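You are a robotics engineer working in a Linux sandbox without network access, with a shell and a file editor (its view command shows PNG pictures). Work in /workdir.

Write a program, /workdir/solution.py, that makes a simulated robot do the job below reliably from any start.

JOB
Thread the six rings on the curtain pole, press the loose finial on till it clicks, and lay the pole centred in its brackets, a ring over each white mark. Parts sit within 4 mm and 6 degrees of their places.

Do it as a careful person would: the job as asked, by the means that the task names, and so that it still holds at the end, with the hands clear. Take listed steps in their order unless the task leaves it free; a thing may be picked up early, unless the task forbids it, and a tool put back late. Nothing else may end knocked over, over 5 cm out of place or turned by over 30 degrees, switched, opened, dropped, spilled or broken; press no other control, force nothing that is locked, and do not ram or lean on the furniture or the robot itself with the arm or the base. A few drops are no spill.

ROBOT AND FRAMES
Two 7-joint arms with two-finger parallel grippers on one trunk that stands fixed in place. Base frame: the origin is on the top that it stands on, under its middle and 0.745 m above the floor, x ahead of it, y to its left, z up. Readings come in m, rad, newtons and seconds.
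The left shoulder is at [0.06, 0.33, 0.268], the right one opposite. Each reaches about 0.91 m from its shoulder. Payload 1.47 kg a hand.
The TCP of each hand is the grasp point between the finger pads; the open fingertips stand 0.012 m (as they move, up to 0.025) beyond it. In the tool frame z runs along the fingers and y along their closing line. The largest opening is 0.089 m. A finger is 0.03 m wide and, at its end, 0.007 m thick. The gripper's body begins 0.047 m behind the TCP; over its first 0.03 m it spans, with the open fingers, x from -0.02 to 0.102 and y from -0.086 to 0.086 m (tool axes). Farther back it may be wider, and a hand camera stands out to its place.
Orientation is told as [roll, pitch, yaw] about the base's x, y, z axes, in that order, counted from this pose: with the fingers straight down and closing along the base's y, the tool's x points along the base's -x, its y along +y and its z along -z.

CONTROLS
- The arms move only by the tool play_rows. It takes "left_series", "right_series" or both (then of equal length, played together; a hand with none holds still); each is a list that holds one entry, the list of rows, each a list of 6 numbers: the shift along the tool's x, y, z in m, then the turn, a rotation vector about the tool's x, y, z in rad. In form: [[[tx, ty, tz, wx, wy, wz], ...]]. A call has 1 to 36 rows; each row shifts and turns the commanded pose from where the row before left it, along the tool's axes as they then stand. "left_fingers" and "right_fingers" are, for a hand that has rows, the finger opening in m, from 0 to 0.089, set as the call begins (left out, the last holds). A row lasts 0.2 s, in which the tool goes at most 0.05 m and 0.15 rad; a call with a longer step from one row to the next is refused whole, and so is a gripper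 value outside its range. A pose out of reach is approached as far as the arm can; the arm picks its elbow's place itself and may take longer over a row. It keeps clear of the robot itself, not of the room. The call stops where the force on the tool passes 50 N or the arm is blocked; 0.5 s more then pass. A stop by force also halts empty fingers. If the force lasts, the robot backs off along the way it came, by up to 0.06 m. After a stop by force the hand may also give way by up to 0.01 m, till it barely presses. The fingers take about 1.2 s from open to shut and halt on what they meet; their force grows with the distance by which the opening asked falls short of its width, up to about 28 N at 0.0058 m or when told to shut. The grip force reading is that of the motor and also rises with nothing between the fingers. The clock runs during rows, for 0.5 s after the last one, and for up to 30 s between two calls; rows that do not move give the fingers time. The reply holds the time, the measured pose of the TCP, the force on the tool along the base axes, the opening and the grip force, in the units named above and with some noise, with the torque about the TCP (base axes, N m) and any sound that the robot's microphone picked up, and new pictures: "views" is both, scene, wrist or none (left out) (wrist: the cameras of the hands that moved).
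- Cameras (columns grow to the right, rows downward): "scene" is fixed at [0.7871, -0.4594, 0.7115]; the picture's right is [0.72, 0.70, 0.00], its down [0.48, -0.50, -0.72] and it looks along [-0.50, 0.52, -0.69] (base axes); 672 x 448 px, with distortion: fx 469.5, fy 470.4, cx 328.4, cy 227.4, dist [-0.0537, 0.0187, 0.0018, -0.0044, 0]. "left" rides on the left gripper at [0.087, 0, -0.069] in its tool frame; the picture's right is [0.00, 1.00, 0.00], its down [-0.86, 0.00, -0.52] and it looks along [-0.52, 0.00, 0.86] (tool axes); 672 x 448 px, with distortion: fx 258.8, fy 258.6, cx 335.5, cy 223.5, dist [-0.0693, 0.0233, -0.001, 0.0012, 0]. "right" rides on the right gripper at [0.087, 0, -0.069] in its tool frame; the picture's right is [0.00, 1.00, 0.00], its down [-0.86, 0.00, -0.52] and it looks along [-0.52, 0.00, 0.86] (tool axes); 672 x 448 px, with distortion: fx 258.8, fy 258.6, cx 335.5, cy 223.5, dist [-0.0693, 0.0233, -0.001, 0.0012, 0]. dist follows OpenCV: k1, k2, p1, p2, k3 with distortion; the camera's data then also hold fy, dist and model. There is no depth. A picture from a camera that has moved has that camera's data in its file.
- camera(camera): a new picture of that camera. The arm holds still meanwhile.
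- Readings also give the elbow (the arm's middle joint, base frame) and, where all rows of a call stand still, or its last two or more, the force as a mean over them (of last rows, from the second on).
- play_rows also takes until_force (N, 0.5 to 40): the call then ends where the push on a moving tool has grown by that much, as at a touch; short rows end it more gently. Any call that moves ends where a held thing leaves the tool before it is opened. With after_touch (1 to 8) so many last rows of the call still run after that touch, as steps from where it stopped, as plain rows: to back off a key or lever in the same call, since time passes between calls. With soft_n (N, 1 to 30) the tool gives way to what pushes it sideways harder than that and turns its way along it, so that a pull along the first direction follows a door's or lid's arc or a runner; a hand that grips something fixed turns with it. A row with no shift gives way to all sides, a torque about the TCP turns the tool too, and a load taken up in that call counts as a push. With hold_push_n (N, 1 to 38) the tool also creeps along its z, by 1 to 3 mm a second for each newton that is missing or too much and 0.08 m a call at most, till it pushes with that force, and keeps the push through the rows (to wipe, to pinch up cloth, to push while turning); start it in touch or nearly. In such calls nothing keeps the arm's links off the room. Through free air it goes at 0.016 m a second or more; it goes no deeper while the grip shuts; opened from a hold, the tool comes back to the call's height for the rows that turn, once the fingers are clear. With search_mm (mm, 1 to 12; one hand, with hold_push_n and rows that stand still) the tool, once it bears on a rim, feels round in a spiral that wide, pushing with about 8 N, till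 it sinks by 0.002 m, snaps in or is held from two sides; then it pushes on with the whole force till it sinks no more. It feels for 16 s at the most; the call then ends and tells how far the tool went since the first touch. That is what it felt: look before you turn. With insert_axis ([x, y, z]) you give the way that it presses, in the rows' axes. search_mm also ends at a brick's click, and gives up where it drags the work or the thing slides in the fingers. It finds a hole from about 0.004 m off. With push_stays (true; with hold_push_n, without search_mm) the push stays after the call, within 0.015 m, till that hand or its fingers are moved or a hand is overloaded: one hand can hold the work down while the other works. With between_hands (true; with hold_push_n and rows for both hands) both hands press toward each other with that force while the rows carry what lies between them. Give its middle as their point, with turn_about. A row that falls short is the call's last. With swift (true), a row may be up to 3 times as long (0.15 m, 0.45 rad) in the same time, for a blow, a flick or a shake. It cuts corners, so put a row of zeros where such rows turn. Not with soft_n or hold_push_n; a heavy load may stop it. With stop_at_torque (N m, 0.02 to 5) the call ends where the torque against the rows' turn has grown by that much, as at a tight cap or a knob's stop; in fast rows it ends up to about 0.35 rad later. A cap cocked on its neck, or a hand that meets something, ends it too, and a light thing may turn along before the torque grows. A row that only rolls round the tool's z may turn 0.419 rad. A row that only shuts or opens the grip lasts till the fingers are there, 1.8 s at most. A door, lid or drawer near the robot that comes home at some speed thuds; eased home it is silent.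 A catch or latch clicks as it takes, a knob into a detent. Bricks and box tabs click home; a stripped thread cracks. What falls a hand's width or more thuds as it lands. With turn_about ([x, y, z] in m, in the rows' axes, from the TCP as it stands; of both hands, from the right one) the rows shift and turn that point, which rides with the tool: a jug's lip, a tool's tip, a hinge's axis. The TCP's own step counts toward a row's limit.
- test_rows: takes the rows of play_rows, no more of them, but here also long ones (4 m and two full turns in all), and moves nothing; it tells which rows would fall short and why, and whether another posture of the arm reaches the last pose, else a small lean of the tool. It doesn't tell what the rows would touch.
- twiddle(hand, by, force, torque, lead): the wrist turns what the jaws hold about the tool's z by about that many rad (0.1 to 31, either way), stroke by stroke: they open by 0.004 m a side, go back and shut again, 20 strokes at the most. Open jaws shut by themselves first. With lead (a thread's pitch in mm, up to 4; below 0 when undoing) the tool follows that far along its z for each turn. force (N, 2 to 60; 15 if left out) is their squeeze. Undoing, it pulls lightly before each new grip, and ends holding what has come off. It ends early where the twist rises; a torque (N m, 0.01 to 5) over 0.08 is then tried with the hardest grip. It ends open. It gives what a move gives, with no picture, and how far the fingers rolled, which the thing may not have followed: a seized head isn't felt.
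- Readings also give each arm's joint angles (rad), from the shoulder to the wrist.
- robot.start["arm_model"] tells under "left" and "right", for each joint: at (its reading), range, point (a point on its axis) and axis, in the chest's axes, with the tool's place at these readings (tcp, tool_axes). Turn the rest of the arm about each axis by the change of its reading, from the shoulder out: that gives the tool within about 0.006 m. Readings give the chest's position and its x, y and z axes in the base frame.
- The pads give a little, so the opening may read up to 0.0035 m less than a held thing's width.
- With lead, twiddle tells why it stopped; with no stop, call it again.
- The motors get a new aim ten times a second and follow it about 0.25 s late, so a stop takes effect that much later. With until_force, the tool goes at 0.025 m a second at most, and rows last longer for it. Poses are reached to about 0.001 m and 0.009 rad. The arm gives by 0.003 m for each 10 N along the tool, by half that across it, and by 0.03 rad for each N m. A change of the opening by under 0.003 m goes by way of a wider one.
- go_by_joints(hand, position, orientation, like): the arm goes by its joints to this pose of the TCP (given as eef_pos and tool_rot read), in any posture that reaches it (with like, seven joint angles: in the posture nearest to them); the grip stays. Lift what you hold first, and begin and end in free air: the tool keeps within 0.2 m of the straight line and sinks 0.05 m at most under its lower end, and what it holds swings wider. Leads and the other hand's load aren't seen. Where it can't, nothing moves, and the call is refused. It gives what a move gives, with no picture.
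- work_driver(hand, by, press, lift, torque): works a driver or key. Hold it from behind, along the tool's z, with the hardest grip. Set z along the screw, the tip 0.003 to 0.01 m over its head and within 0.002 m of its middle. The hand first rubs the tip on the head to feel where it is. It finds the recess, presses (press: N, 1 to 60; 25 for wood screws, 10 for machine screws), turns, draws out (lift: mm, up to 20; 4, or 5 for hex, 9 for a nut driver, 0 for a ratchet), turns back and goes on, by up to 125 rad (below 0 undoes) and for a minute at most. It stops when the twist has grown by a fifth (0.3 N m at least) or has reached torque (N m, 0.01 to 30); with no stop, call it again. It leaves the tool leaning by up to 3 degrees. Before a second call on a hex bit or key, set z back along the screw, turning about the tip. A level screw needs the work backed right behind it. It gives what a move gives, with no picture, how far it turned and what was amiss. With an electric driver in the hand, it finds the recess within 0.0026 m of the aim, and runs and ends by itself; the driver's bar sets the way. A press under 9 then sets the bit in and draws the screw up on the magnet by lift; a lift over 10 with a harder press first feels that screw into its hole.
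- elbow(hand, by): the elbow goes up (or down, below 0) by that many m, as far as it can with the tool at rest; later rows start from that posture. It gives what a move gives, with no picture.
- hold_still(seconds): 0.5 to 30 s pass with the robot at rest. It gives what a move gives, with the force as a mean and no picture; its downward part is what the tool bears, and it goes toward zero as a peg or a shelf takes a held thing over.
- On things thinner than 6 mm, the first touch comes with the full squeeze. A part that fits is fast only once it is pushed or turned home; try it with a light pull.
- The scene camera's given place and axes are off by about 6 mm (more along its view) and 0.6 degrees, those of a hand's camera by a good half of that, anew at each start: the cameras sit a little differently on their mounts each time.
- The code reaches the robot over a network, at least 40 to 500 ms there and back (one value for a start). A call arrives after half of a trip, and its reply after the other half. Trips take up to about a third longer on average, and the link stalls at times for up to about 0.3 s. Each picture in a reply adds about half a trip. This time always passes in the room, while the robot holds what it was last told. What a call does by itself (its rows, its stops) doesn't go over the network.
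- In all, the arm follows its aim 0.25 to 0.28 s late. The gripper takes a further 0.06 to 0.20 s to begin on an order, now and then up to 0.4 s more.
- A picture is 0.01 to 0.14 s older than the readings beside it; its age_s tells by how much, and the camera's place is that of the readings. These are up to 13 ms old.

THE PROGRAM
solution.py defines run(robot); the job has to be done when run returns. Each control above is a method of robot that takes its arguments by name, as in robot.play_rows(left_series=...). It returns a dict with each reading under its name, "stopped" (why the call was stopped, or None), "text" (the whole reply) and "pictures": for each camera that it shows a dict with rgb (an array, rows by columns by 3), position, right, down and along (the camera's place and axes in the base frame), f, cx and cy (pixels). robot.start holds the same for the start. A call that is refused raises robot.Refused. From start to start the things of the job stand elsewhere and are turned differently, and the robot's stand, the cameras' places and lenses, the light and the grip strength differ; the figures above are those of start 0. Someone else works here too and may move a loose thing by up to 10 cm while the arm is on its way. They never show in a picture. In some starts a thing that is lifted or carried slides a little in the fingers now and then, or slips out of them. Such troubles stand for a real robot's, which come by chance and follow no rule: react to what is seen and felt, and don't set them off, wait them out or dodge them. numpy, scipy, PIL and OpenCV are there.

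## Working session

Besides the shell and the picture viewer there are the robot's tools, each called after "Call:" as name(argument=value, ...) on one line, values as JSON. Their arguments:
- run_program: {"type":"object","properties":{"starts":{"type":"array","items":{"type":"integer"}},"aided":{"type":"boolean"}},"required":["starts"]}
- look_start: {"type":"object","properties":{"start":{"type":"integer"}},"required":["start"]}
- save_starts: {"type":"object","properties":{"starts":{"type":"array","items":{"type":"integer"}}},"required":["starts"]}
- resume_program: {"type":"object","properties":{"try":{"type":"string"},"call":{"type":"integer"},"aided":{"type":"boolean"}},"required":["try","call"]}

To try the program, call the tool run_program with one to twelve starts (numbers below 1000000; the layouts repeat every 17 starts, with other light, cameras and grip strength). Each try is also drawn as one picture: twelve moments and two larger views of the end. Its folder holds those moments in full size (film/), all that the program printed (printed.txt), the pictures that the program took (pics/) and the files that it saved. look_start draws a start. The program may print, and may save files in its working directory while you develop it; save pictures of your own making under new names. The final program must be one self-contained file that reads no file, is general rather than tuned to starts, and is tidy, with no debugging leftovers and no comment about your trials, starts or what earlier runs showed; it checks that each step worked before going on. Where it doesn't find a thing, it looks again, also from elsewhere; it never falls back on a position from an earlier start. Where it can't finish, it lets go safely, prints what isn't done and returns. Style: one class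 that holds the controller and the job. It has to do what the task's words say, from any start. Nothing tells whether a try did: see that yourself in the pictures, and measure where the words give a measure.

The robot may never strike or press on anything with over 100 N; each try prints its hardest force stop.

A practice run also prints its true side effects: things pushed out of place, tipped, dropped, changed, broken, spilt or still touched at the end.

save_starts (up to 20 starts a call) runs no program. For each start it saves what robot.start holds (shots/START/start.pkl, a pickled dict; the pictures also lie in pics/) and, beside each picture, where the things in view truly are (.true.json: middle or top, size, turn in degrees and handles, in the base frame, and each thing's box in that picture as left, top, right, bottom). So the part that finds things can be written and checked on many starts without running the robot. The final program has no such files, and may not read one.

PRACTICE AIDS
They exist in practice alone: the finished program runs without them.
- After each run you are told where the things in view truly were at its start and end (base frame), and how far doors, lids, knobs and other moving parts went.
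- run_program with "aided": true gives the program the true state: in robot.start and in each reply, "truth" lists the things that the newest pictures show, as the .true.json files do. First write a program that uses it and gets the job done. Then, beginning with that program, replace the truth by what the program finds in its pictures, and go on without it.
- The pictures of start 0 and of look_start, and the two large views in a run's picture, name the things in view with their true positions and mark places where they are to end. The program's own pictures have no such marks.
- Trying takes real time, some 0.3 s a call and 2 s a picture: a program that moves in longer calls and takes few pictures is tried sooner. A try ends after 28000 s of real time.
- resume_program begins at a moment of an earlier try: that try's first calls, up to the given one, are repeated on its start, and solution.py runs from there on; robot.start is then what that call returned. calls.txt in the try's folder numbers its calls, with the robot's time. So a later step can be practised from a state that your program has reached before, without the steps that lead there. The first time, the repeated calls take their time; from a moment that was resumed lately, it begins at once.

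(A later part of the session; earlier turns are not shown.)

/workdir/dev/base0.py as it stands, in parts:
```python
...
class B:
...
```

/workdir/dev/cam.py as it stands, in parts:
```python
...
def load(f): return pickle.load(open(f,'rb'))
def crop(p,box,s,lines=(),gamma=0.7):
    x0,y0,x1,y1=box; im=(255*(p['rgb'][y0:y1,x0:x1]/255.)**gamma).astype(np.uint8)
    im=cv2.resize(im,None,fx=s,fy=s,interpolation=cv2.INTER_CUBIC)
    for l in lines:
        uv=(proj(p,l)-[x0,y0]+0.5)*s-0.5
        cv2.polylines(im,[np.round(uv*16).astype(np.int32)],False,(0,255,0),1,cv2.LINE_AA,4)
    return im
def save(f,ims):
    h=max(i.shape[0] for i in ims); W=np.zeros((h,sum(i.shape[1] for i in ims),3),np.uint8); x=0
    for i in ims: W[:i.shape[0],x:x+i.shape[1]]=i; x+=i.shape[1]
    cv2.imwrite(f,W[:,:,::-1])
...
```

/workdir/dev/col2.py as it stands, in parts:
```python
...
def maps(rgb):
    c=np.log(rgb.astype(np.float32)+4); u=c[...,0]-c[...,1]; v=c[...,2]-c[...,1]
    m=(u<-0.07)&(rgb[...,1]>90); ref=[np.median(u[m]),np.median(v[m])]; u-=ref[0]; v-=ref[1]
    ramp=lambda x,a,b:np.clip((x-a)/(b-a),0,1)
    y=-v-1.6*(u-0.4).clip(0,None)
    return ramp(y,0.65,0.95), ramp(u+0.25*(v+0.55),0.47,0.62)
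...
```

View /workdir/tmp/a.png

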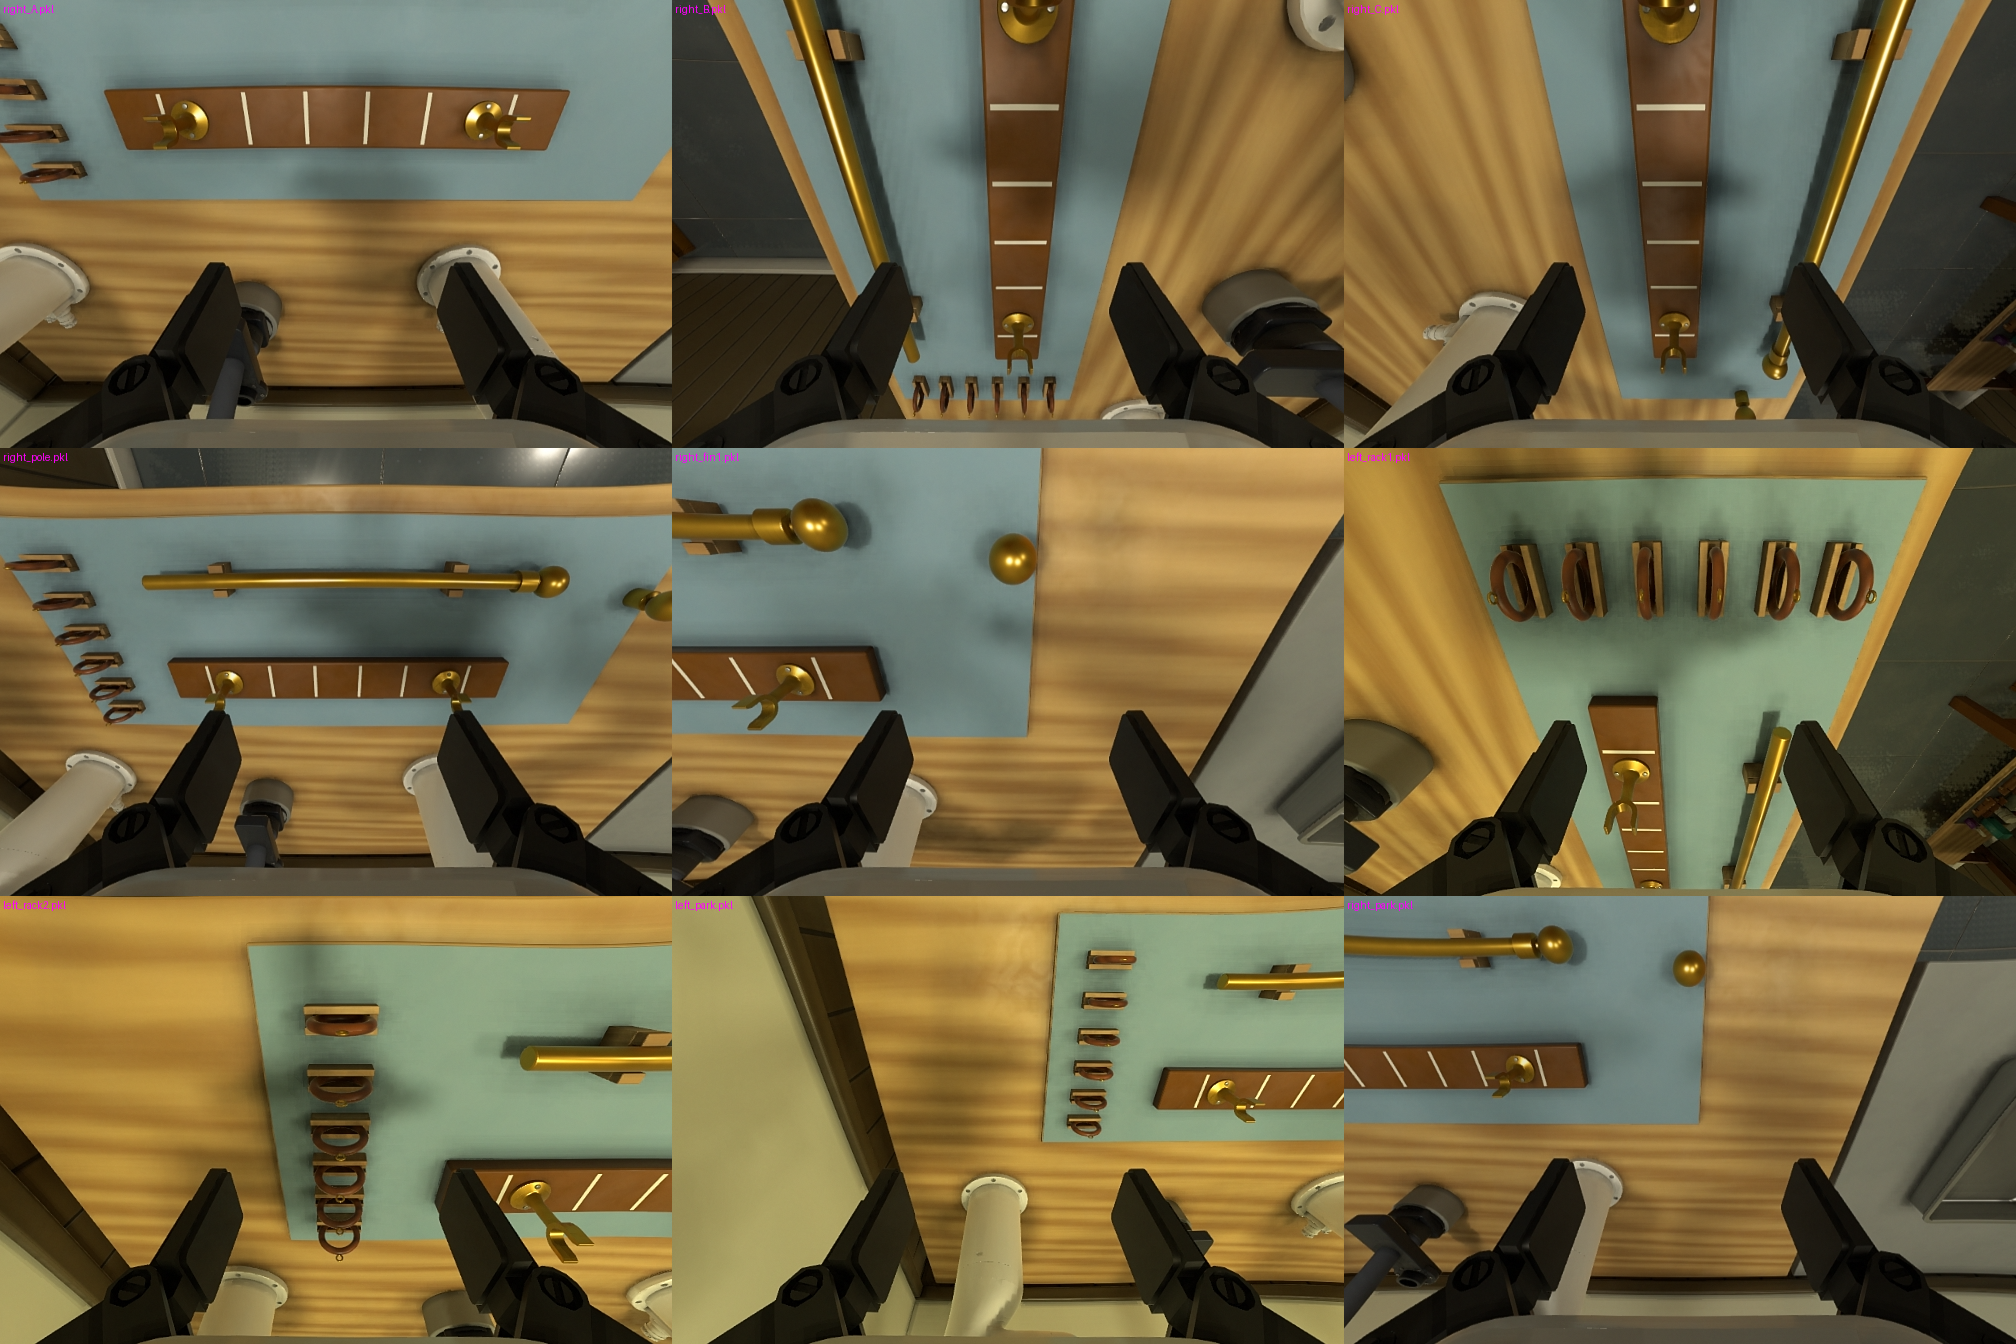

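View /workdir/tmp/b.png

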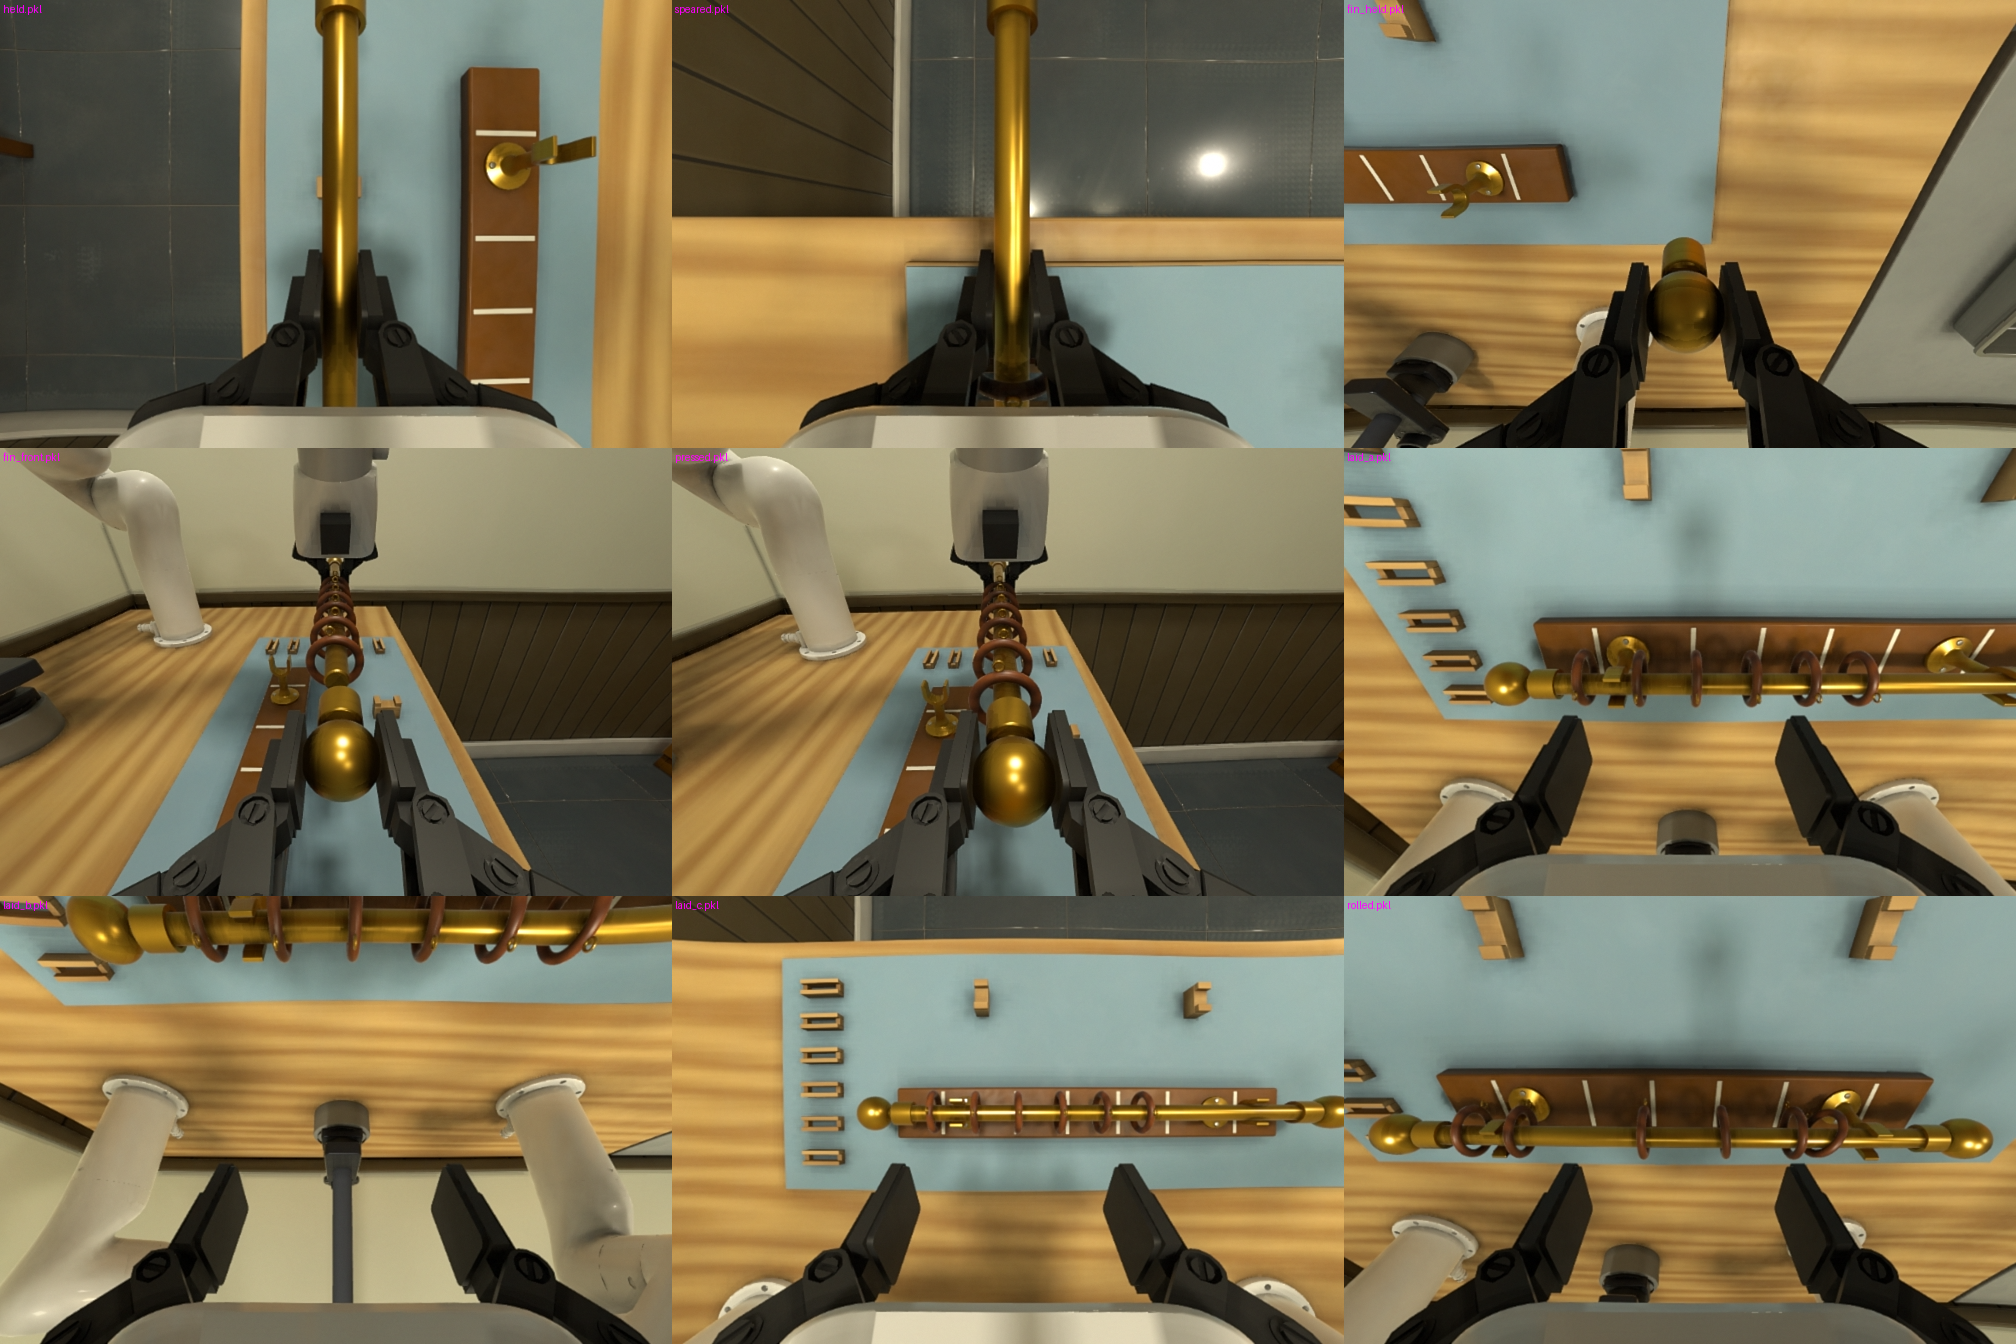

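```bash
cd /workdir && grep truth runs/013_start12/printed.txt | grep ring | cut -c1-220; cat > dev/v0.py <<'E'
from types import SimpleNamespace
import cv2
import numpy as np
from scipy.spatial.transform import Rotation

X, Y, Z = np.eye(3)
DEG = np.pi / 180

def vec(*values): return np.array(values, float)
def unit(v):
    v = np.asarray(v, float)
    return v / (np.linalg.norm(v, axis=-1, keepdims=True) + 1e-12)
def turn(rotvec): return Rotation.from_rotvec(rotvec).as_matrix()
def ramp(values, low, high): return np.clip((values - low) / (high - low), 0, 1).astype(np.float32)
def across(axis):
    side = unit(np.cross(Z if abs(axis[2]) < 0.9 else X, axis))
    return side, np.cross(axis, side)

def colour_maps(rgb):
    log = np.log(cv2.GaussianBlur(rgb, (0, 0), 0.6) + 4)
    red, blue = log[..., 0] - log[..., 1], log[..., 2] - log[..., 1]
    board = (red < -0.07) & (rgb[..., 1] > 90)
    red, blue = red - np.median(red[board]), blue - np.median(blue[board])
    brass = ramp(-blue - 1.6 * np.maximum(red - 0.4, 0), 0.65, 0.95)
    wood = ramp(red + 0.25 * (blue + 0.55), 0.47, 0.62)
    low = log[..., 2]
    white = ramp(cv2.morphologyEx(low, cv2.MORPH_TOPHAT, np.ones((15, 15), np.uint8)), 0.3, 1.3)
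    return dict(brass=brass, wood=wood, white=white)

def make_view(p, cam=None):
    rgb = p['rgb'].astype(np.float32)
    return SimpleNamespace(cam=cam, rgb=rgb, eye=np.array(p['position'], float), axes=np.column_stack([p['right'], p['down'], p['along']]),
        focal=vec(p['f'], p.get('fy', p['f'])), centre=vec(p['cx'], p['cy']), dist=np.array(p['dist'], float), maps=colour_maps(rgb))

def moved(view, x):
    return SimpleNamespace(**{**vars(view), 'eye': view.eye + view.axes @ x[:3], 'axes': view.axes @ turn(x[3:])})

def project(view, points):
    c = (points - view.eye) @ view.axes
    depth = np.maximum(c[..., 2], 1e-3)
    x, y = np.clip(c[..., 0] / depth, -3, 3), np.clip(c[..., 1] / depth, -3, 3)
    k1, k2, p1, p2, k3 = view.dist
    r2 = x * x + y * y
    gain = 1 + r2 * (k1 + r2 * (k2 + r2 * k3))
    uv = np.stack([x * gain + 2 * p1 * x * y + p2 * (r2 + 2 * x * x), y * gain + 2 * p2 * x * y + p1 * (r2 + 2 * y * y)], -1)
    return uv * view.focal + view.centre

def in_picture(view, uv, margin=0):
    return np.all((uv >= margin) & (uv <= vec(*view.rgb.shape[1::-1]) - 1 - margin), -1)

def sample(image, uv):
    uv = np.clip(uv, -9999, 9999).astype(np.float32)
    return cv2.remap(image, uv[..., 0], uv[..., 1], cv2.INTER_LINEAR)

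def find_edges(view, uv, normals, colour, span):
    t = np.arange(-span - 2, span + 2.01, 0.5)
    at = uv[:, None] + t[:, None] * normals[:, None]
    rgb, like = sample(view.rgb, at), sample(view.maps[colour], at)
    slope = np.linalg.norm(rgb[:, 2:] - rgb[:, :-2], axis=-1)
    slope = (slope[:, :-2] + 2 * slope[:, 1:-1] + slope[:, 2:]) / 4
    gate = np.maximum(like[:, :-8] - like[:, 8:], 0)
    t = t[4:-4]
    score = np.sqrt(slope[:, 2:-2]) * gate * np.exp(-0.5 * (t / span) ** 2)
    rows, best = np.arange(len(uv)), score.argmax(1)
    near = slope[rows[:, None], best[:, None] + np.arange(5)]
    near = np.maximum(near - 0.5 * near.max(1, keepdims=True), 0) + 1e-6
    offset = t[best] + near @ np.arange(-1, 1.1, 0.5) / near.sum(1)
    return offset, ramp(gate[rows, best], 0.2, 0.6) * in_picture(view, uv, 3)

def adjust(contours, sigma, colour, spans, debug=None):
    sigma = np.asarray(sigma, float)
    x = np.zeros(len(sigma))
    def pixels(x):
        return np.vstack([project(view, points) for view, points, _ in contours(x * sigma)])
    for span in spans:
        found, normals = [], []
        for view, points, planes in contours(x * sigma):
            normals.append(unit((planes @ view.axes)[:, :2]))
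            found.append(find_edges(view, project(view, points), normals[-1], colour, span))
        offset, weight = np.hstack(found)
        normals, base = np.vstack(normals), pixels(x)
        jac = np.column_stack([((pixels(x + 1e-3 * e) - base) * normals).sum(1) * 1e3 for e in np.eye(len(x))])
        step = np.zeros(len(x))
        for scale in np.geomspace(2 * span, max(0.7, span / 4), 6):
            w = weight / (1 + ((offset - jac @ step) / scale) ** 2) ** 2
            step = np.linalg.solve((jac.T * w) @ jac + np.eye(len(x)), (jac.T * w) @ offset - x)
        x += step
    res = offset - jac @ step
    if debug is not None: debug.update(res=res, weight=weight, base=base, normals=normals, offset=offset, cov=np.sqrt(np.diag(np.linalg.inv((jac.T * w) @ jac + np.eye(len(x)))))*sigma)
    return x * sigma, (weight > 0.3) & (np.abs(res) < 1)

def outline(eye, centres, tangents, radius):
    away = eye - centres
    away = away - tangents * (away * tangents).sum(1, keepdims=True)
    lean = np.minimum(np.reshape(radius, (-1, 1)) / np.linalg.norm(away, axis=1, keepdims=True), 1)
    normals = unit(away) * lean + np.cross(tangents, unit(away)) * np.sqrt(1 - lean ** 2)
    return centres + np.reshape(radius, (-1, 1)) * normals, normals
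E
cat > dev/t1.py <<'E'
import sys,pickle; sys.path.insert(0,'dev')
from v0 import *
np.set_printoptions(precision=2,suppress=True,linewidth=200)
def ld(f,cam): return make_view(pickle.load(open(f,'rb')),cam)
def marks(g):
    ys=[-g[2],-g[1],-g[0],g[0],g[1],g[2]]; hl,hw=g[3],g[4]
    P=[];T=[]
    for y in ys:
        for s in (1,-1):
            for x in np.linspace(-.021,.021,8): P.append([x,y+s*hw,0]); T.append([s,0,0])
            for k in (-.0004,0,.0004): P.append([s*hl,y+k,0]); T.append([0,-s,0])
    return np.array(P),np.array(T,float)
g0=vec(.03,.09,.175,.026,.002)
for st,b in {14:(.295,-.14),10:(.345,-.14),0:(.295,-.09),15:(.395,-.14)}.items():
  for names in (('A','B','C','D','pole'),('A','B','C','pole')):
    views=[ld(f'runs/014_start{st}/{h}_{n}.pkl',h) for h in ('left','right') for n in names]
    def con(x):
        P,T=marks(g0+x[16:21]); R=turn(Z*x[3]); P=P@R.T+vec(b[0],b[1],.021)+x[:3]; T=T@R.T
        out=[]
        for v in views:
            w=moved(v,x[4:10] if v.cam=='left' else x[10:16])
            out.append((w,*outline(w.eye,P,-T,0.)))
        return out
    d={}
    x,ok=adjust(con,[.01,.01,.003,.02]+([.003]*3+[.01]*3)*2+[.001]*5,'white',[10,10,6,4,2,2],d)
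    print(st,'bat',x[:4]*1e3,'L',x[4:10]*1e3,'R',x[10:16]*1e3,'g',(g0+x[16:21])*1e3,'ok %.2f rms %.2f'%(ok.mean(),d['res'][ok].std()))
print(d['cov']*1e3)
E
python3 dev/t1.py
```

```text
  truth curtain ring 345 -125 70 -90 118 | 345 -83 70 -90 118 | 345 -40 70 -90 124 | 345 2 70 -90 123 | 345 44 70 -90 124 | 346 86 70 -90 118
  truth curtain ring 345 -124 67 -93 74 | 346 -82 67 -91 78 | 347 -40 67 -92 85 | 347 2 67 -92 84 | 348 45 67 -91 85 | 348 87 67 -90 78
  truth curtain ring 343 -122 64 -93 22 | 343 -80 64 -91 24 | 344 -38 65 -92 30 | 344 4 65 -92 30 | 345 46 65 -92 31 | 345 88 65 -90 24
  truth curtain ring 340 -200 64 -126 11 | 343 -81 64 -91 25 | 343 -39 65 -92 30 | 344 4 65 -92 30 | 344 45 65 -92 31 | 344 87 64 -90 25
  truth curtain ring 340 -200 64 -126 10 | 343 -177 64 -91 25 | 343 -39 65 -92 30 | 344 4 65 -92 30 | 344 46 65 -92 31 | 344 87 64 -90 25
  truth curtain ring 341 -202 64 -121 0 | 343 -178 64 -91 30 | 342 -120 64 -82 0 | 343 3 65 -92 34 | 344 45 65 -91 36 | 344 87 64 -90 30
  truth curtain ring 341 -202 64 -121 0 | 343 -178 64 -91 30 | 342 -120 64 -82 0 | 344 -57 65 -90 40 | 344 45 65 -91 36 | 344 87 64 -90 30
14 bat [-0.05 -0.71  6.59 -0.92] L [-1.34  0.23  5.37  1.26 -7.01  1.15] R [-1.09  4.57  3.5  -3.73  0.45  0.54] g [ 29.98  89.93 174.9   25.04   2.04] ok 0.85 rms 0.32
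14 bat [-0.02 -0.68  5.54 -0.37] L [-0.81 -0.01  5.21  2.05 -8.1  -0.04] R [-1.69  3.92  4.19 -4.29  2.67  0.29] g [ 30.07  90.2  175.37  25.12   2.04] ok 0.84 rms 0.30
10 bat [-0.17  0.11  6.11 -0.89] L [-0.03 -4.49 -3.33  0.71 -2.23  4.55] R [ 2.98  0.57  0.12 -0.28  7.02  0.37] g [ 30.    90.03 175.    25.07   2.11] ok 0.82 rms 0.37
10 bat [-0.05  0.27  3.53  1.05] L [-0.3  -6.08 -2.45 -0.   -1.19  3.2 ] R [ 3.89  0.01  2.    1.93  4.49 -2.23] g [ 30.06  90.17 175.31  25.16   2.13] ok 0.79 rms 0.33
0 bat [ 0.15  0.11  7.09 -1.28] L [-0.17  3.79 -4.47 -4.39 -1.63 -1.07] R [-2.53 -0.65 -2.53  1.25 -2.93  2.63] g [ 29.95  89.81 174.69  25.08   2.15] ok 0.83 rms 0.35
0 bat [ 0.1   0.09  1.65 -0.87] L [ 0.41  0.86 -0.43 -4.76 -2.94 -2.55] R [-3.2  -3.44  1.87  1.14 -1.06  3.68] g [ 29.98  89.95 174.93  25.14   2.18] ok 0.81 rms 0.37
15 bat [-0.33 -0.17  6.64 -0.54] L [-2.41 -0.16  6.12 -3.4   2.58 -0.54] R [ 0.75 -2.17  0.73 -0.02 -4.06  5.11] g [ 30.03  90.13 175.28  25.27   2.28] ok 0.86 rms 0.37
15 bat [-0.24 -0.13  6.43  0.77] L [-3.27 -0.15  5.33 -3.1   5.9  -0.5 ] R [ 1.17 -2.05  0.45  0.74 -5.13  3.47] g [ 30.09  90.28 175.51  25.34   2.39] ok 0.83 rms 0.35
[0.09 0.08 1.75 1.27 0.4  0.98 1.5  1.57 1.33 1.25 0.36 0.98 1.5  1.5  1.19 1.21 0.09 0.15 0.27 0.09 0.05]
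```

```bash
cd /workdir && sed -i 's/g0=vec(.03,.09,.175,.026,.002)/g0=vec(.03,.09,.175,.025,.002)/; s/vec(b\[0\],b\[1\],.021)/vec(b[0],b[1],.0275)/; s/+\[.001\]\*5/+[1e-6]*3+[.0003]*2/; s/\[.01,.01,.003,.02\]/[.01,.01,.01,.02]/' dev/t1.py && python3 dev/t1.py
```

```text
14 bat [-0.07 -0.71  0.22 -0.88] L [-1.4   0.21  5.14  0.95 -6.9   1.15] R [-1.03  4.57  3.27 -4.03  0.33  0.49] g [ 30.    90.   175.    25.05   2.04] ok 0.85 rms 0.32
14 bat [-0.1  -0.68  2.3  -0.44] L [-0.89  1.54  3.01  1.62 -7.85 -0.09] R [-1.54  5.39  1.95 -4.91  2.29  0.09] g [ 30.    90.   175.    25.04   2.04] ok 0.84 rms 0.30
10 bat [-0.19  0.14 -0.13 -0.91] L [-0.05 -4.52 -3.55  0.22 -2.24  4.48] R [ 2.95  0.52 -0.1  -0.87  7.01  0.42] g [ 30.    90.   175.    25.06   2.1 ] ok 0.82 rms 0.37
10 bat [-0.09  0.25 -0.65  0.83] L [-0.43 -5.03 -3.95 -0.38 -0.8   3.57] R [ 3.82  0.91  0.47  1.16  4.71 -1.99] g [ 30.    90.   175.    25.09   2.12] ok 0.80 rms 0.35
0 bat [ 0.11  0.06  0.54 -1.01] L [-0.34  3.94 -4.7  -4.14 -1.15 -1.04] R [-2.3  -0.68 -2.78  0.96 -3.33  2.28] g [ 30.    90.   175.    25.09   2.14] ok 0.82 rms 0.35
0 bat [ 0.1   0.07 -3.93 -0.81] L [ 0.38  1.44 -1.28 -4.53 -2.82 -2.53] R [-3.22 -2.96  0.99  1.1  -0.97  3.71] g [ 30.    90.   175.    25.13   2.17] ok 0.81 rms 0.38
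15 bat [-0.37 -0.16  0.44 -0.6 ] L [-2.28 -0.09  6.09 -3.6   2.3  -0.81] R [ 0.64 -2.12  0.71 -0.26 -3.93  5.37] g [ 30.    90.   175.    25.22   2.27] ok 0.86 rms 0.37
15 bat [-0.28 -0.14  3.76  0.67] L [-3.37  1.71  2.8  -3.3   6.15 -0.14] R [ 1.12 -0.3  -2.07  0.18 -4.99  3.58] g [ 30.    90.   175.    25.22   2.36] ok 0.82 rms 0.34
[0.09 0.08 2.08 1.27 0.39 1.14 1.78 1.6  1.32 1.24 0.37 1.14 1.78 1.49 1.21 1.21 0.   0.   0.   0.08 0.05]
```

```bash
cd /workdir && cat > dev/t2.py <<'E'
exec(open('dev/t1.py').read().split('g0=')[0])
g0=vec(.03,.09,.175,.025,.002)
p=pickle.load(open('runs/014_start14/left_B.pkl','rb')); print({k:v for k,v in p.items() if k not in('rgb','truth')})
for st,b in {14:(.295,-.14),10:(.345,-.14),0:(.295,-.09),15:(.395,-.14)}.items():
  for names in (('A','B','C','D','pole','park'),):
    views=[ld(f'runs/014_start{st}/{h}_{n}.pkl',h) for h in ('left','right') for n in names]
    def con(x):
        P,T=marks(g0); R=turn(Z*x[3]); P=P@R.T+vec(b[0],b[1],.0275)+x[:3]; T=T@R.T
        out=[]
        for v in views:
            w=moved(v,x[4:10] if v.cam=='left' else x[10:16])
            out.append((w,*outline(w.eye,P,-T,0.)))
        return out
    d={}
    x,ok=adjust(con,[.01,.01,1e-6,.02]+([.003]*3+[.01]*3)*2,'white',[10,10,6,4,2,2],d)
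    print(st,'bat',x[:4]*1e3,'L',x[4:10]*1e3,'R',x[10:16]*1e3,'ok %.2f rms %.2f'%(ok.mean(),d['res'][ok].std()))
    n=len(ok)//len(views); s=''
    for i,v in enumerate(views):
        k=np.arange(i*n,(i+1)*n); k=k[ok[k]]
        if len(k)<20: continue
        A=np.c_[d['normals'][k],np.ones(len(k))]; c=np.linalg.lstsq(A,d['res'][k],rcond=None)[0]
        s+='  %s %s %.2f'%(names[i%len(names)],c,(d['res'][k]-A@c).std())
    print(s)
E
python3 dev/t2.py
```

```text
{'position': array([ 0.3 , -0.26,  0.23]), 'right': array([-1., -0.,  0.]), 'down': array([-0.  ,  0.86,  0.52]), 'along': array([-0.  ,  0.52, -0.86]), 'f': 258.8, 'cx': 335.5, 'cy': 223.5, 'fy': 258.6, 'dist': array([-0.07,  0.02, -0.  ,  0.  ,  0.  ]), 'model': 'radial', 'age_s': 0.014, 'tcp': {'left': (array([ 0.31, -0.17,  0.16]), array([[ 0., -1., -0.],
       [-1., -0.,  0.],
       [-0.,  0., -1.]])), 'right': (array([ 0.33, -0.5 ,  0.28]), array([[ 1., -0.,  0.],
       [-0., -1.,  0.],
       [ 0., -0., -1.]]))}}
14 bat [-0.07 -0.7   0.    0.25] L [-1.45  0.4   5.35  2.05 -6.59  0.14] R [-0.87  4.51  3.48 -3.89 -0.12 -0.51] ok 0.81 rms 0.31
  A [-0.22  0.2   0.02] 0.17  B [ 0.1  -0.45  0.03] 0.24  C [-0.6   0.2   0.03] 0.14  D [ 0.29 -0.03  0.06] 0.15  pole [-0.04 -0.12  0.03] 0.17  park [-0.22  0.29  0.08] 0.11  A [-0.08 -0.12  0.07] 0.13  B [-0.01  0.34  0.08] 0.17  C [ 0.63 -0.19  0.04] 0.33  D [ 0.12 -0.08  0.06] 0.19  pole [-0.27 -0.11  0.06] 0.19  park [ 0.   -0.04  0.08] 0.11
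10 bat [-0.2   0.15 -0.   -0.39] L [-0.13 -4.37 -3.66  0.42 -1.89  4.11] R [ 3.05  0.49 -0.19 -1.2   6.71 -0.1 ] ok 0.77 rms 0.35
  A [-0.13  0.26  0.02] 0.25  B [0.64 0.47 0.03] 0.22  C [ 0.14 -0.51  0.06] 0.18  D [0.14 0.04 0.04] 0.24  pole [-0.15 -0.26  0.05] 0.18  park [-0.08  0.05  0.08] 0.11  A [ 0.03 -0.12  0.11] 0.14  B [-0.83 -0.4   0.15] 0.29  C [-0.16  0.69  0.1 ] 0.14  D [0.12 0.12 0.13] 0.12  pole [-0.04 -0.12  0.12] 0.10  park [ 0.04 -0.04  0.18] 0.11
0 bat [ 0.16  0.01  0.   -0.42] L [-0.21  4.12 -4.15 -2.86 -1.48 -1.3 ] R [-2.16 -0.68 -2.25  1.86 -3.69  1.67] ok 0.80 rms 0.33
  A [ 0.12  0.31 -0.01] 0.21  B [-0.19 -0.36  0.08] 0.15  C [-0.86  0.42  0.01] 0.35  D [ 0.08 -0.07  0.04] 0.14  pole [-0.13 -0.03  0.02] 0.13  park [ 0.14 -0.11  0.06] 0.12  A [-0.22  0.01  0.19] 0.11  B [0.51 0.57 0.2 ] 0.19  C [ 0.58 -0.23  0.19] 0.17  D [-0.09 -0.06  0.2 ] 0.16  pole [ 0.   -0.1   0.19] 0.10  park [0.14 0.02 0.28] 0.08
15 bat [-0.23 -0.3   0.    0.09] L [-2.15  0.18  6.55 -1.83  2.28 -1.41] R [ 0.62 -2.33  1.19 -0.16 -3.43  5.14] ok 0.77 rms 0.33
  A [-0.21  0.38  0.32] 0.19  B [0.74 0.41 0.33] 0.34  C [ 0.18 -0.43  0.35] 0.22  D [-0.    0.17  0.31] 0.20  pole [-0.39 -0.36  0.46] 0.16  park [-0.29  0.44  0.45] 0.07  A [0.01 0.1  0.16] 0.09  B [-0.39 -0.22  0.19] 0.18  C [-0.11  0.32  0.17] 0.11  D [ 0.14 -0.05  0.17] 0.14  pole [-0.01 -0.09  0.17] 0.10  park [-0.09 -0.05  0.17] 0.15
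```

```bash
cd /workdir && ls runs/003_start7/*.pkl && cat > dev/t3.py <<'E'
import sys; sys.path.insert(0,'dev')
from cam import *
a=[crop(load('runs/014_start14/right_fin1.pkl'),(50,30,200,130),5),crop(load('runs/008_start12/fin_held.pkl'),(280,225,400,360),4),crop(load('runs/008_start12/fin_front.pkl'),(280,180,400,360),3)]
b=[crop(load('runs/014_start10/right_fin2.pkl'),(280,120,400,220),5),crop(load('runs/014_start14/left_rack2.pkl'),(280,100,400,220),4),crop(load('runs/008_start12/held.pkl'),(470,100,620,210),5)]
save('tmp/a1.png',a); save('tmp/a2.png',b)
A=cv2.imread('tmp/a1.png');B=cv2.imread('tmp/a2.png'); w=max(A.shape[1],B.shape[1])
cv2.imwrite('tmp/a.png',np.vstack([np.pad(i,((0,0),(0,w-i.shape[1]),(0,0))) for i in (A,B)]))
E
python3 dev/t3.py
```

```text
runs/003_start7/batten.pkl
runs/003_start7/bracket_a.pkl
runs/003_start7/bracket_b.pkl
runs/003_start7/finial.pkl
runs/003_start7/finial_held.pkl
runs/003_start7/fixedfin.pkl
runs/003_start7/pole_held.pkl
runs/003_start7/pole_pre.pkl
runs/003_start7/poleend_a.pkl
runs/003_start7/rings_a.pkl
runs/003_start7/rings_b.pkl
runs/003_start7/rings_c.pkl
runs/003_start7/rings_d.pkl
```

View /workdir/tmp/a.png

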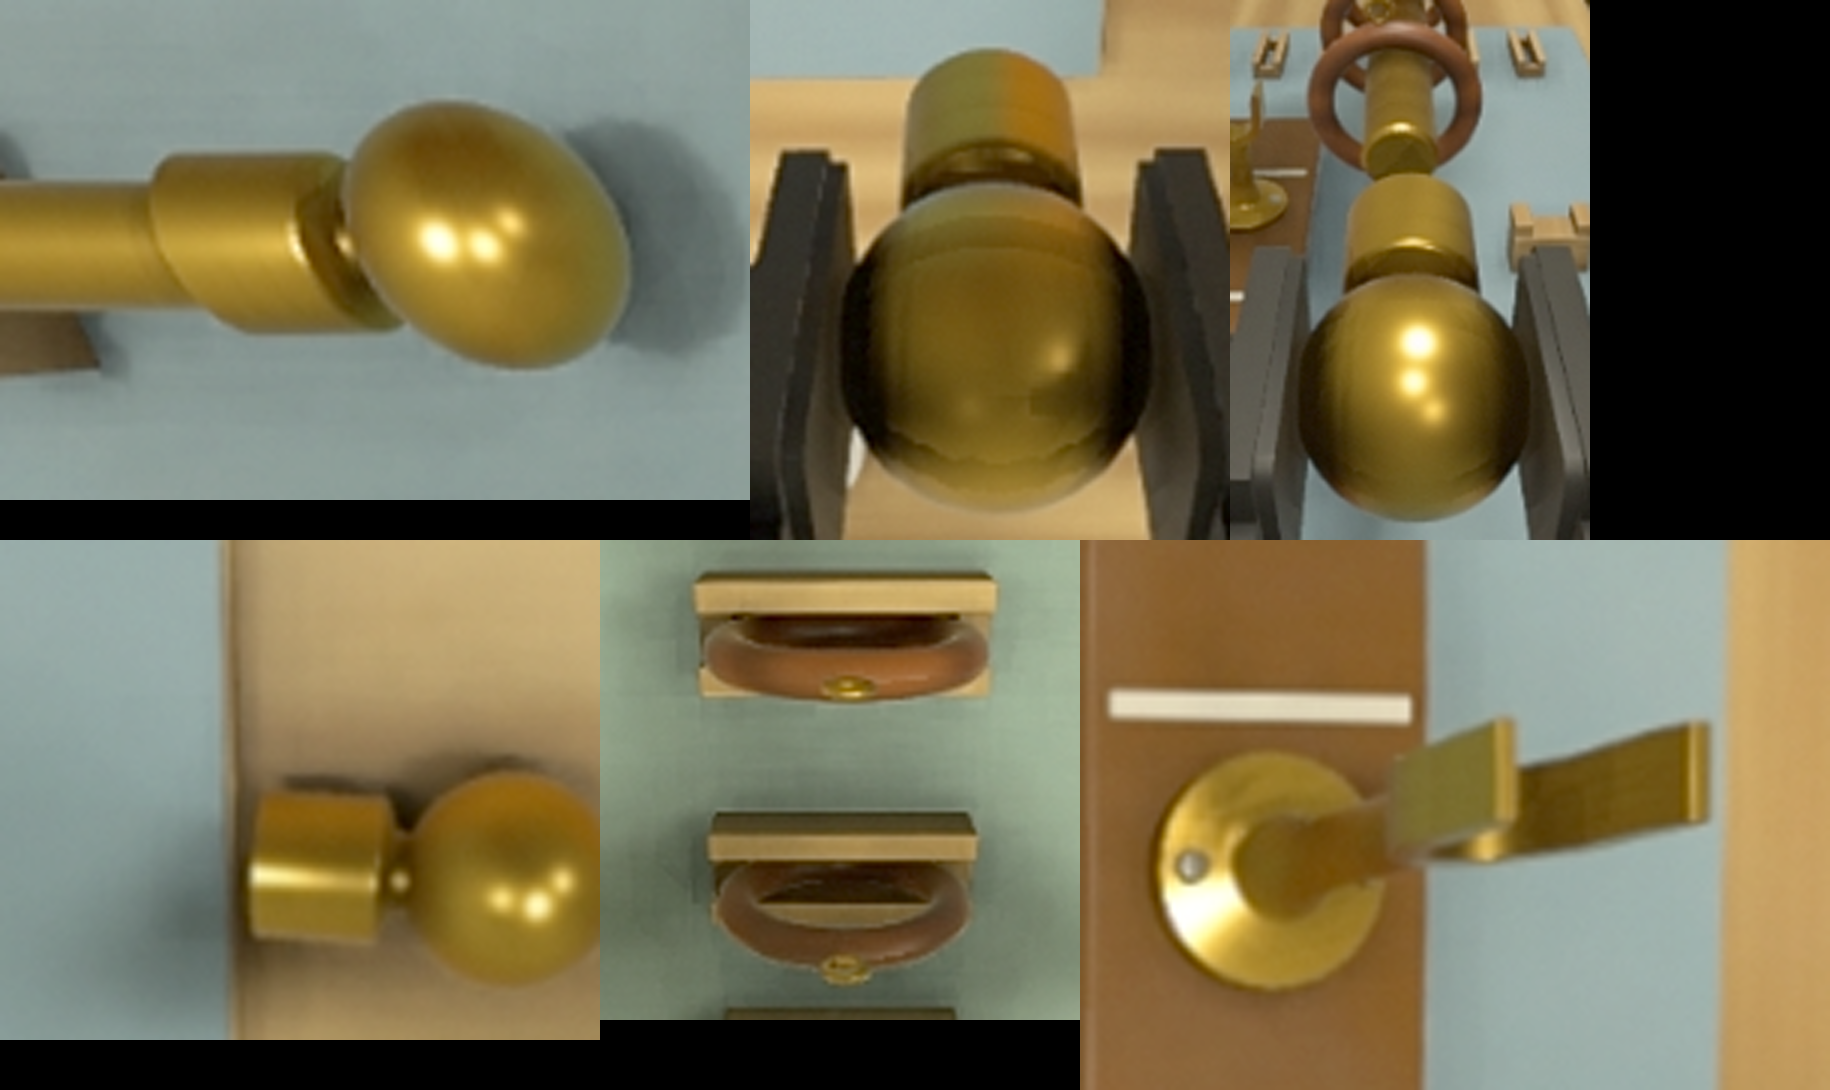

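```bash
cd /workdir && cat >> dev/v0.py <<'E'

def circle(axis, count):
    """Radial and tangential unit vectors round an axis."""
    angle = np.linspace(0, 2 * np.pi, count, endpoint=False)[:, None]
    a, b = across(axis)
    return a * np.cos(angle) + b * np.sin(angle), b * np.cos(angle) - a * np.sin(angle)

def silhouette(eye, origin, axis, shape):
    parts = []
    for kind, at, *size in shape:
        centre = origin + at * axis
        if kind == 'rod':
            centres = origin + np.linspace(at, size[0], int(abs(size[0] - at) / 0.003) + 2)[:, None] * axis
            parts += [outline(eye, centres, sense * axis, size[1]) for sense in (1, -1)]
        elif kind == 'ball':
            _, tangents = circle(unit(eye - centre), 48)
            parts.append(outline(eye, centre, tangents, size[0]))
        else:
            radial, tangents = circle(axis, 32)
            tangents = tangents * np.sign((eye - centre) @ axis)
            senses = (1, -1) if size[1] else (1,)
            parts += [outline(eye, centre + size[0] * radial, sense * tangents, size[1]) for sense in senses]
    return tuple(np.vstack(p) for p in zip(*parts))
E
cat > dev/tl.py <<'E'
import sys,pickle; sys.path.insert(0,'dev')
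from v0 import *
np.set_printoptions(precision=2,suppress=True,linewidth=200)
def ld(f,cam): return make_view(pickle.load(open(f,'rb')),cam)
CAL={14:([-1.45,.4,5.35,2.05,-6.59,.14],[-.87,4.51,3.48,-3.89,-.12,-.51]),10:([-.13,-4.37,-3.66,.42,-1.89,4.11],[3.05,.49,-.19,-1.2,6.71,-.1]),0:([-.21,4.12,-4.15,-2.86,-1.48,-1.3],[-2.16,-.68,-2.25,1.86,-3.69,1.67]),15:([-2.15,.18,6.55,-1.83,2.28,-1.41],[.62,-2.33,1.19,-.16,-3.43,5.14])}
BAT={14:(.295,-.14),10:(.345,-.14),0:(.295,-.09),15:(.395,-.14)}
def cv(st,n):
    h=n.split('_')[0]; return moved(ld(f'runs/014_start{st}/{n}.pkl',h),vec(*CAL[st][h=='right'])*1e-3)
def draw(views,cons,d,f,s=4,pad=12):
    ims=[];k=0
    for v,P,_ in cons:
        uv=project(v,P); n=len(uv); ok=in_picture(v,uv)
        e=d['base'][k:k+n]+d['offset'][k:k+n,None]*d['normals'][k:k+n]; w=d['weight'][k:k+n]; r=d['res'][k:k+n]; k+=n
        if not ok.any(): continue
        x0,y0=np.maximum(uv[ok].min(0).astype(int)-pad,0); x1,y1=uv[ok].max(0).astype(int)+pad
        im=cv2.resize(v.rgb[y0:y1,x0:x1].astype(np.uint8),None,fx=s,fy=s,interpolation=cv2.INTER_CUBIC)
        for q,ee,ww,rr in zip(uv[ok],e[ok],w[ok],r[ok]):
            cv2.circle(im,tuple(int(t) for t in (q-[x0,y0]+.5)*s),1,(0,0,255),-1)
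            if ww>.3: cv2.circle(im,tuple(int(t) for t in (ee-[x0,y0]+.5)*s),1,(0,255,0) if abs(rr)<1 else (255,0,0),-1)
        ims.append(im)
    W=1800; x=y=h=0; out=np.zeros((3000,W+1500,3),np.uint8); mx=0
    for im in ims:
        if x and x+im.shape[1]>W: x=0;y+=h;h=0
        out[y:y+im.shape[0],x:x+im.shape[1]]=im; x+=im.shape[1]; h=max(h,im.shape[0]); mx=max(mx,x)
    cv2.imwrite(f,out[:y+h,:mx,::-1])
E
cat > dev/t4.py <<'E'
from tl import *
def pole(g): return [('rod',-.19,.208,g[0]),('rim',g[1],g[0]-.0005,0),('rim',g[2],g[3],0),('rod',g[2]-.002,g[4]+.002,g[3]),('rim',g[4],g[3]-.0005,0),('ball',-.231,g[5])]
g0=vec(.008,.21,-.192,.011,-.212,.017)
for st,b in BAT.items():
    views=[cv(st,n) for n in ('left_pole','right_pole','left_park','right_park','left_rack2','left_rack1','right_fin1','right_fin2','left_B','left_C','right_B','right_C')]
    def con(x): return [(v,*silhouette(v.eye,vec(b[0]+.136,b[1],.037)+x[:3],unit(Y+x[3]*X+x[4]*Z),pole(g0+x[5:]))) for v in views]
    def con(x):
        out=[]
        for v in views:
            sh=pole(g0+x[5:]); sh[3]=('rod',-.194,-.208,sh[3][3])
            out.append((v,*silhouette(v.eye,vec(b[0]+.136,b[1],.037)+x[:3],unit(Y+x[3]*X+x[4]*Z),sh)))
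        return out
    d={}; x,ok=adjust(con,[.005]*3+[.02]*2+[.001]*6,'brass',[5,3,2,2],d)
    print(st,x[:5]*1e3,(g0+x[5:])*1e3,'ok %.2f rms %.2f'%(ok.mean(),d['res'][ok].std()))
    if st==14: 
        c=con(x); draw(views,c[:8],d,'tmp/a.png',3)
def ring(g): return [('torus',0,g[0],g[1])]
for st,b in BAT.items():
    views=[cv(st,n) for n in ('left_rack1','left_rack2','left_park')]
    for i in (0,3,5):
        def con(x): return [(v,*silhouette(v.eye,vec(b[0]-.055+.042*i,b[1]+.33,.0305)+x[:3],unit(X+x[3]*Y+x[4]*Z),ring(vec(.018,.0035)+x[5:]))) for v in views]
        d={}; x,ok=adjust(con,[.005]*3+[.1]*2+[.001]*2,'wood',[4,3,2,2],d)
        print(st,i,x*1e3,'ok %.2f rms %.2f'%(ok.mean(),d['res'][ok].std()))
        if st==14 and i==3: draw(views,con(x),d,'tmp/b.png',6)
E
cd /workdir && PYTHONPATH=dev python3 dev/t4.py
```

```text
Traceback (most recent call last):
  File "/workdir/dev/t4.py", line 1, in <module>
    from tl import *
  File "/workdir/dev/tl.py", line 2, in <module>
    from v0 import *
  File "/workdir/dev/v0.py", line 2, in <module>
    import cv2
ModuleNotFoundError: No module named 'cv2'
```

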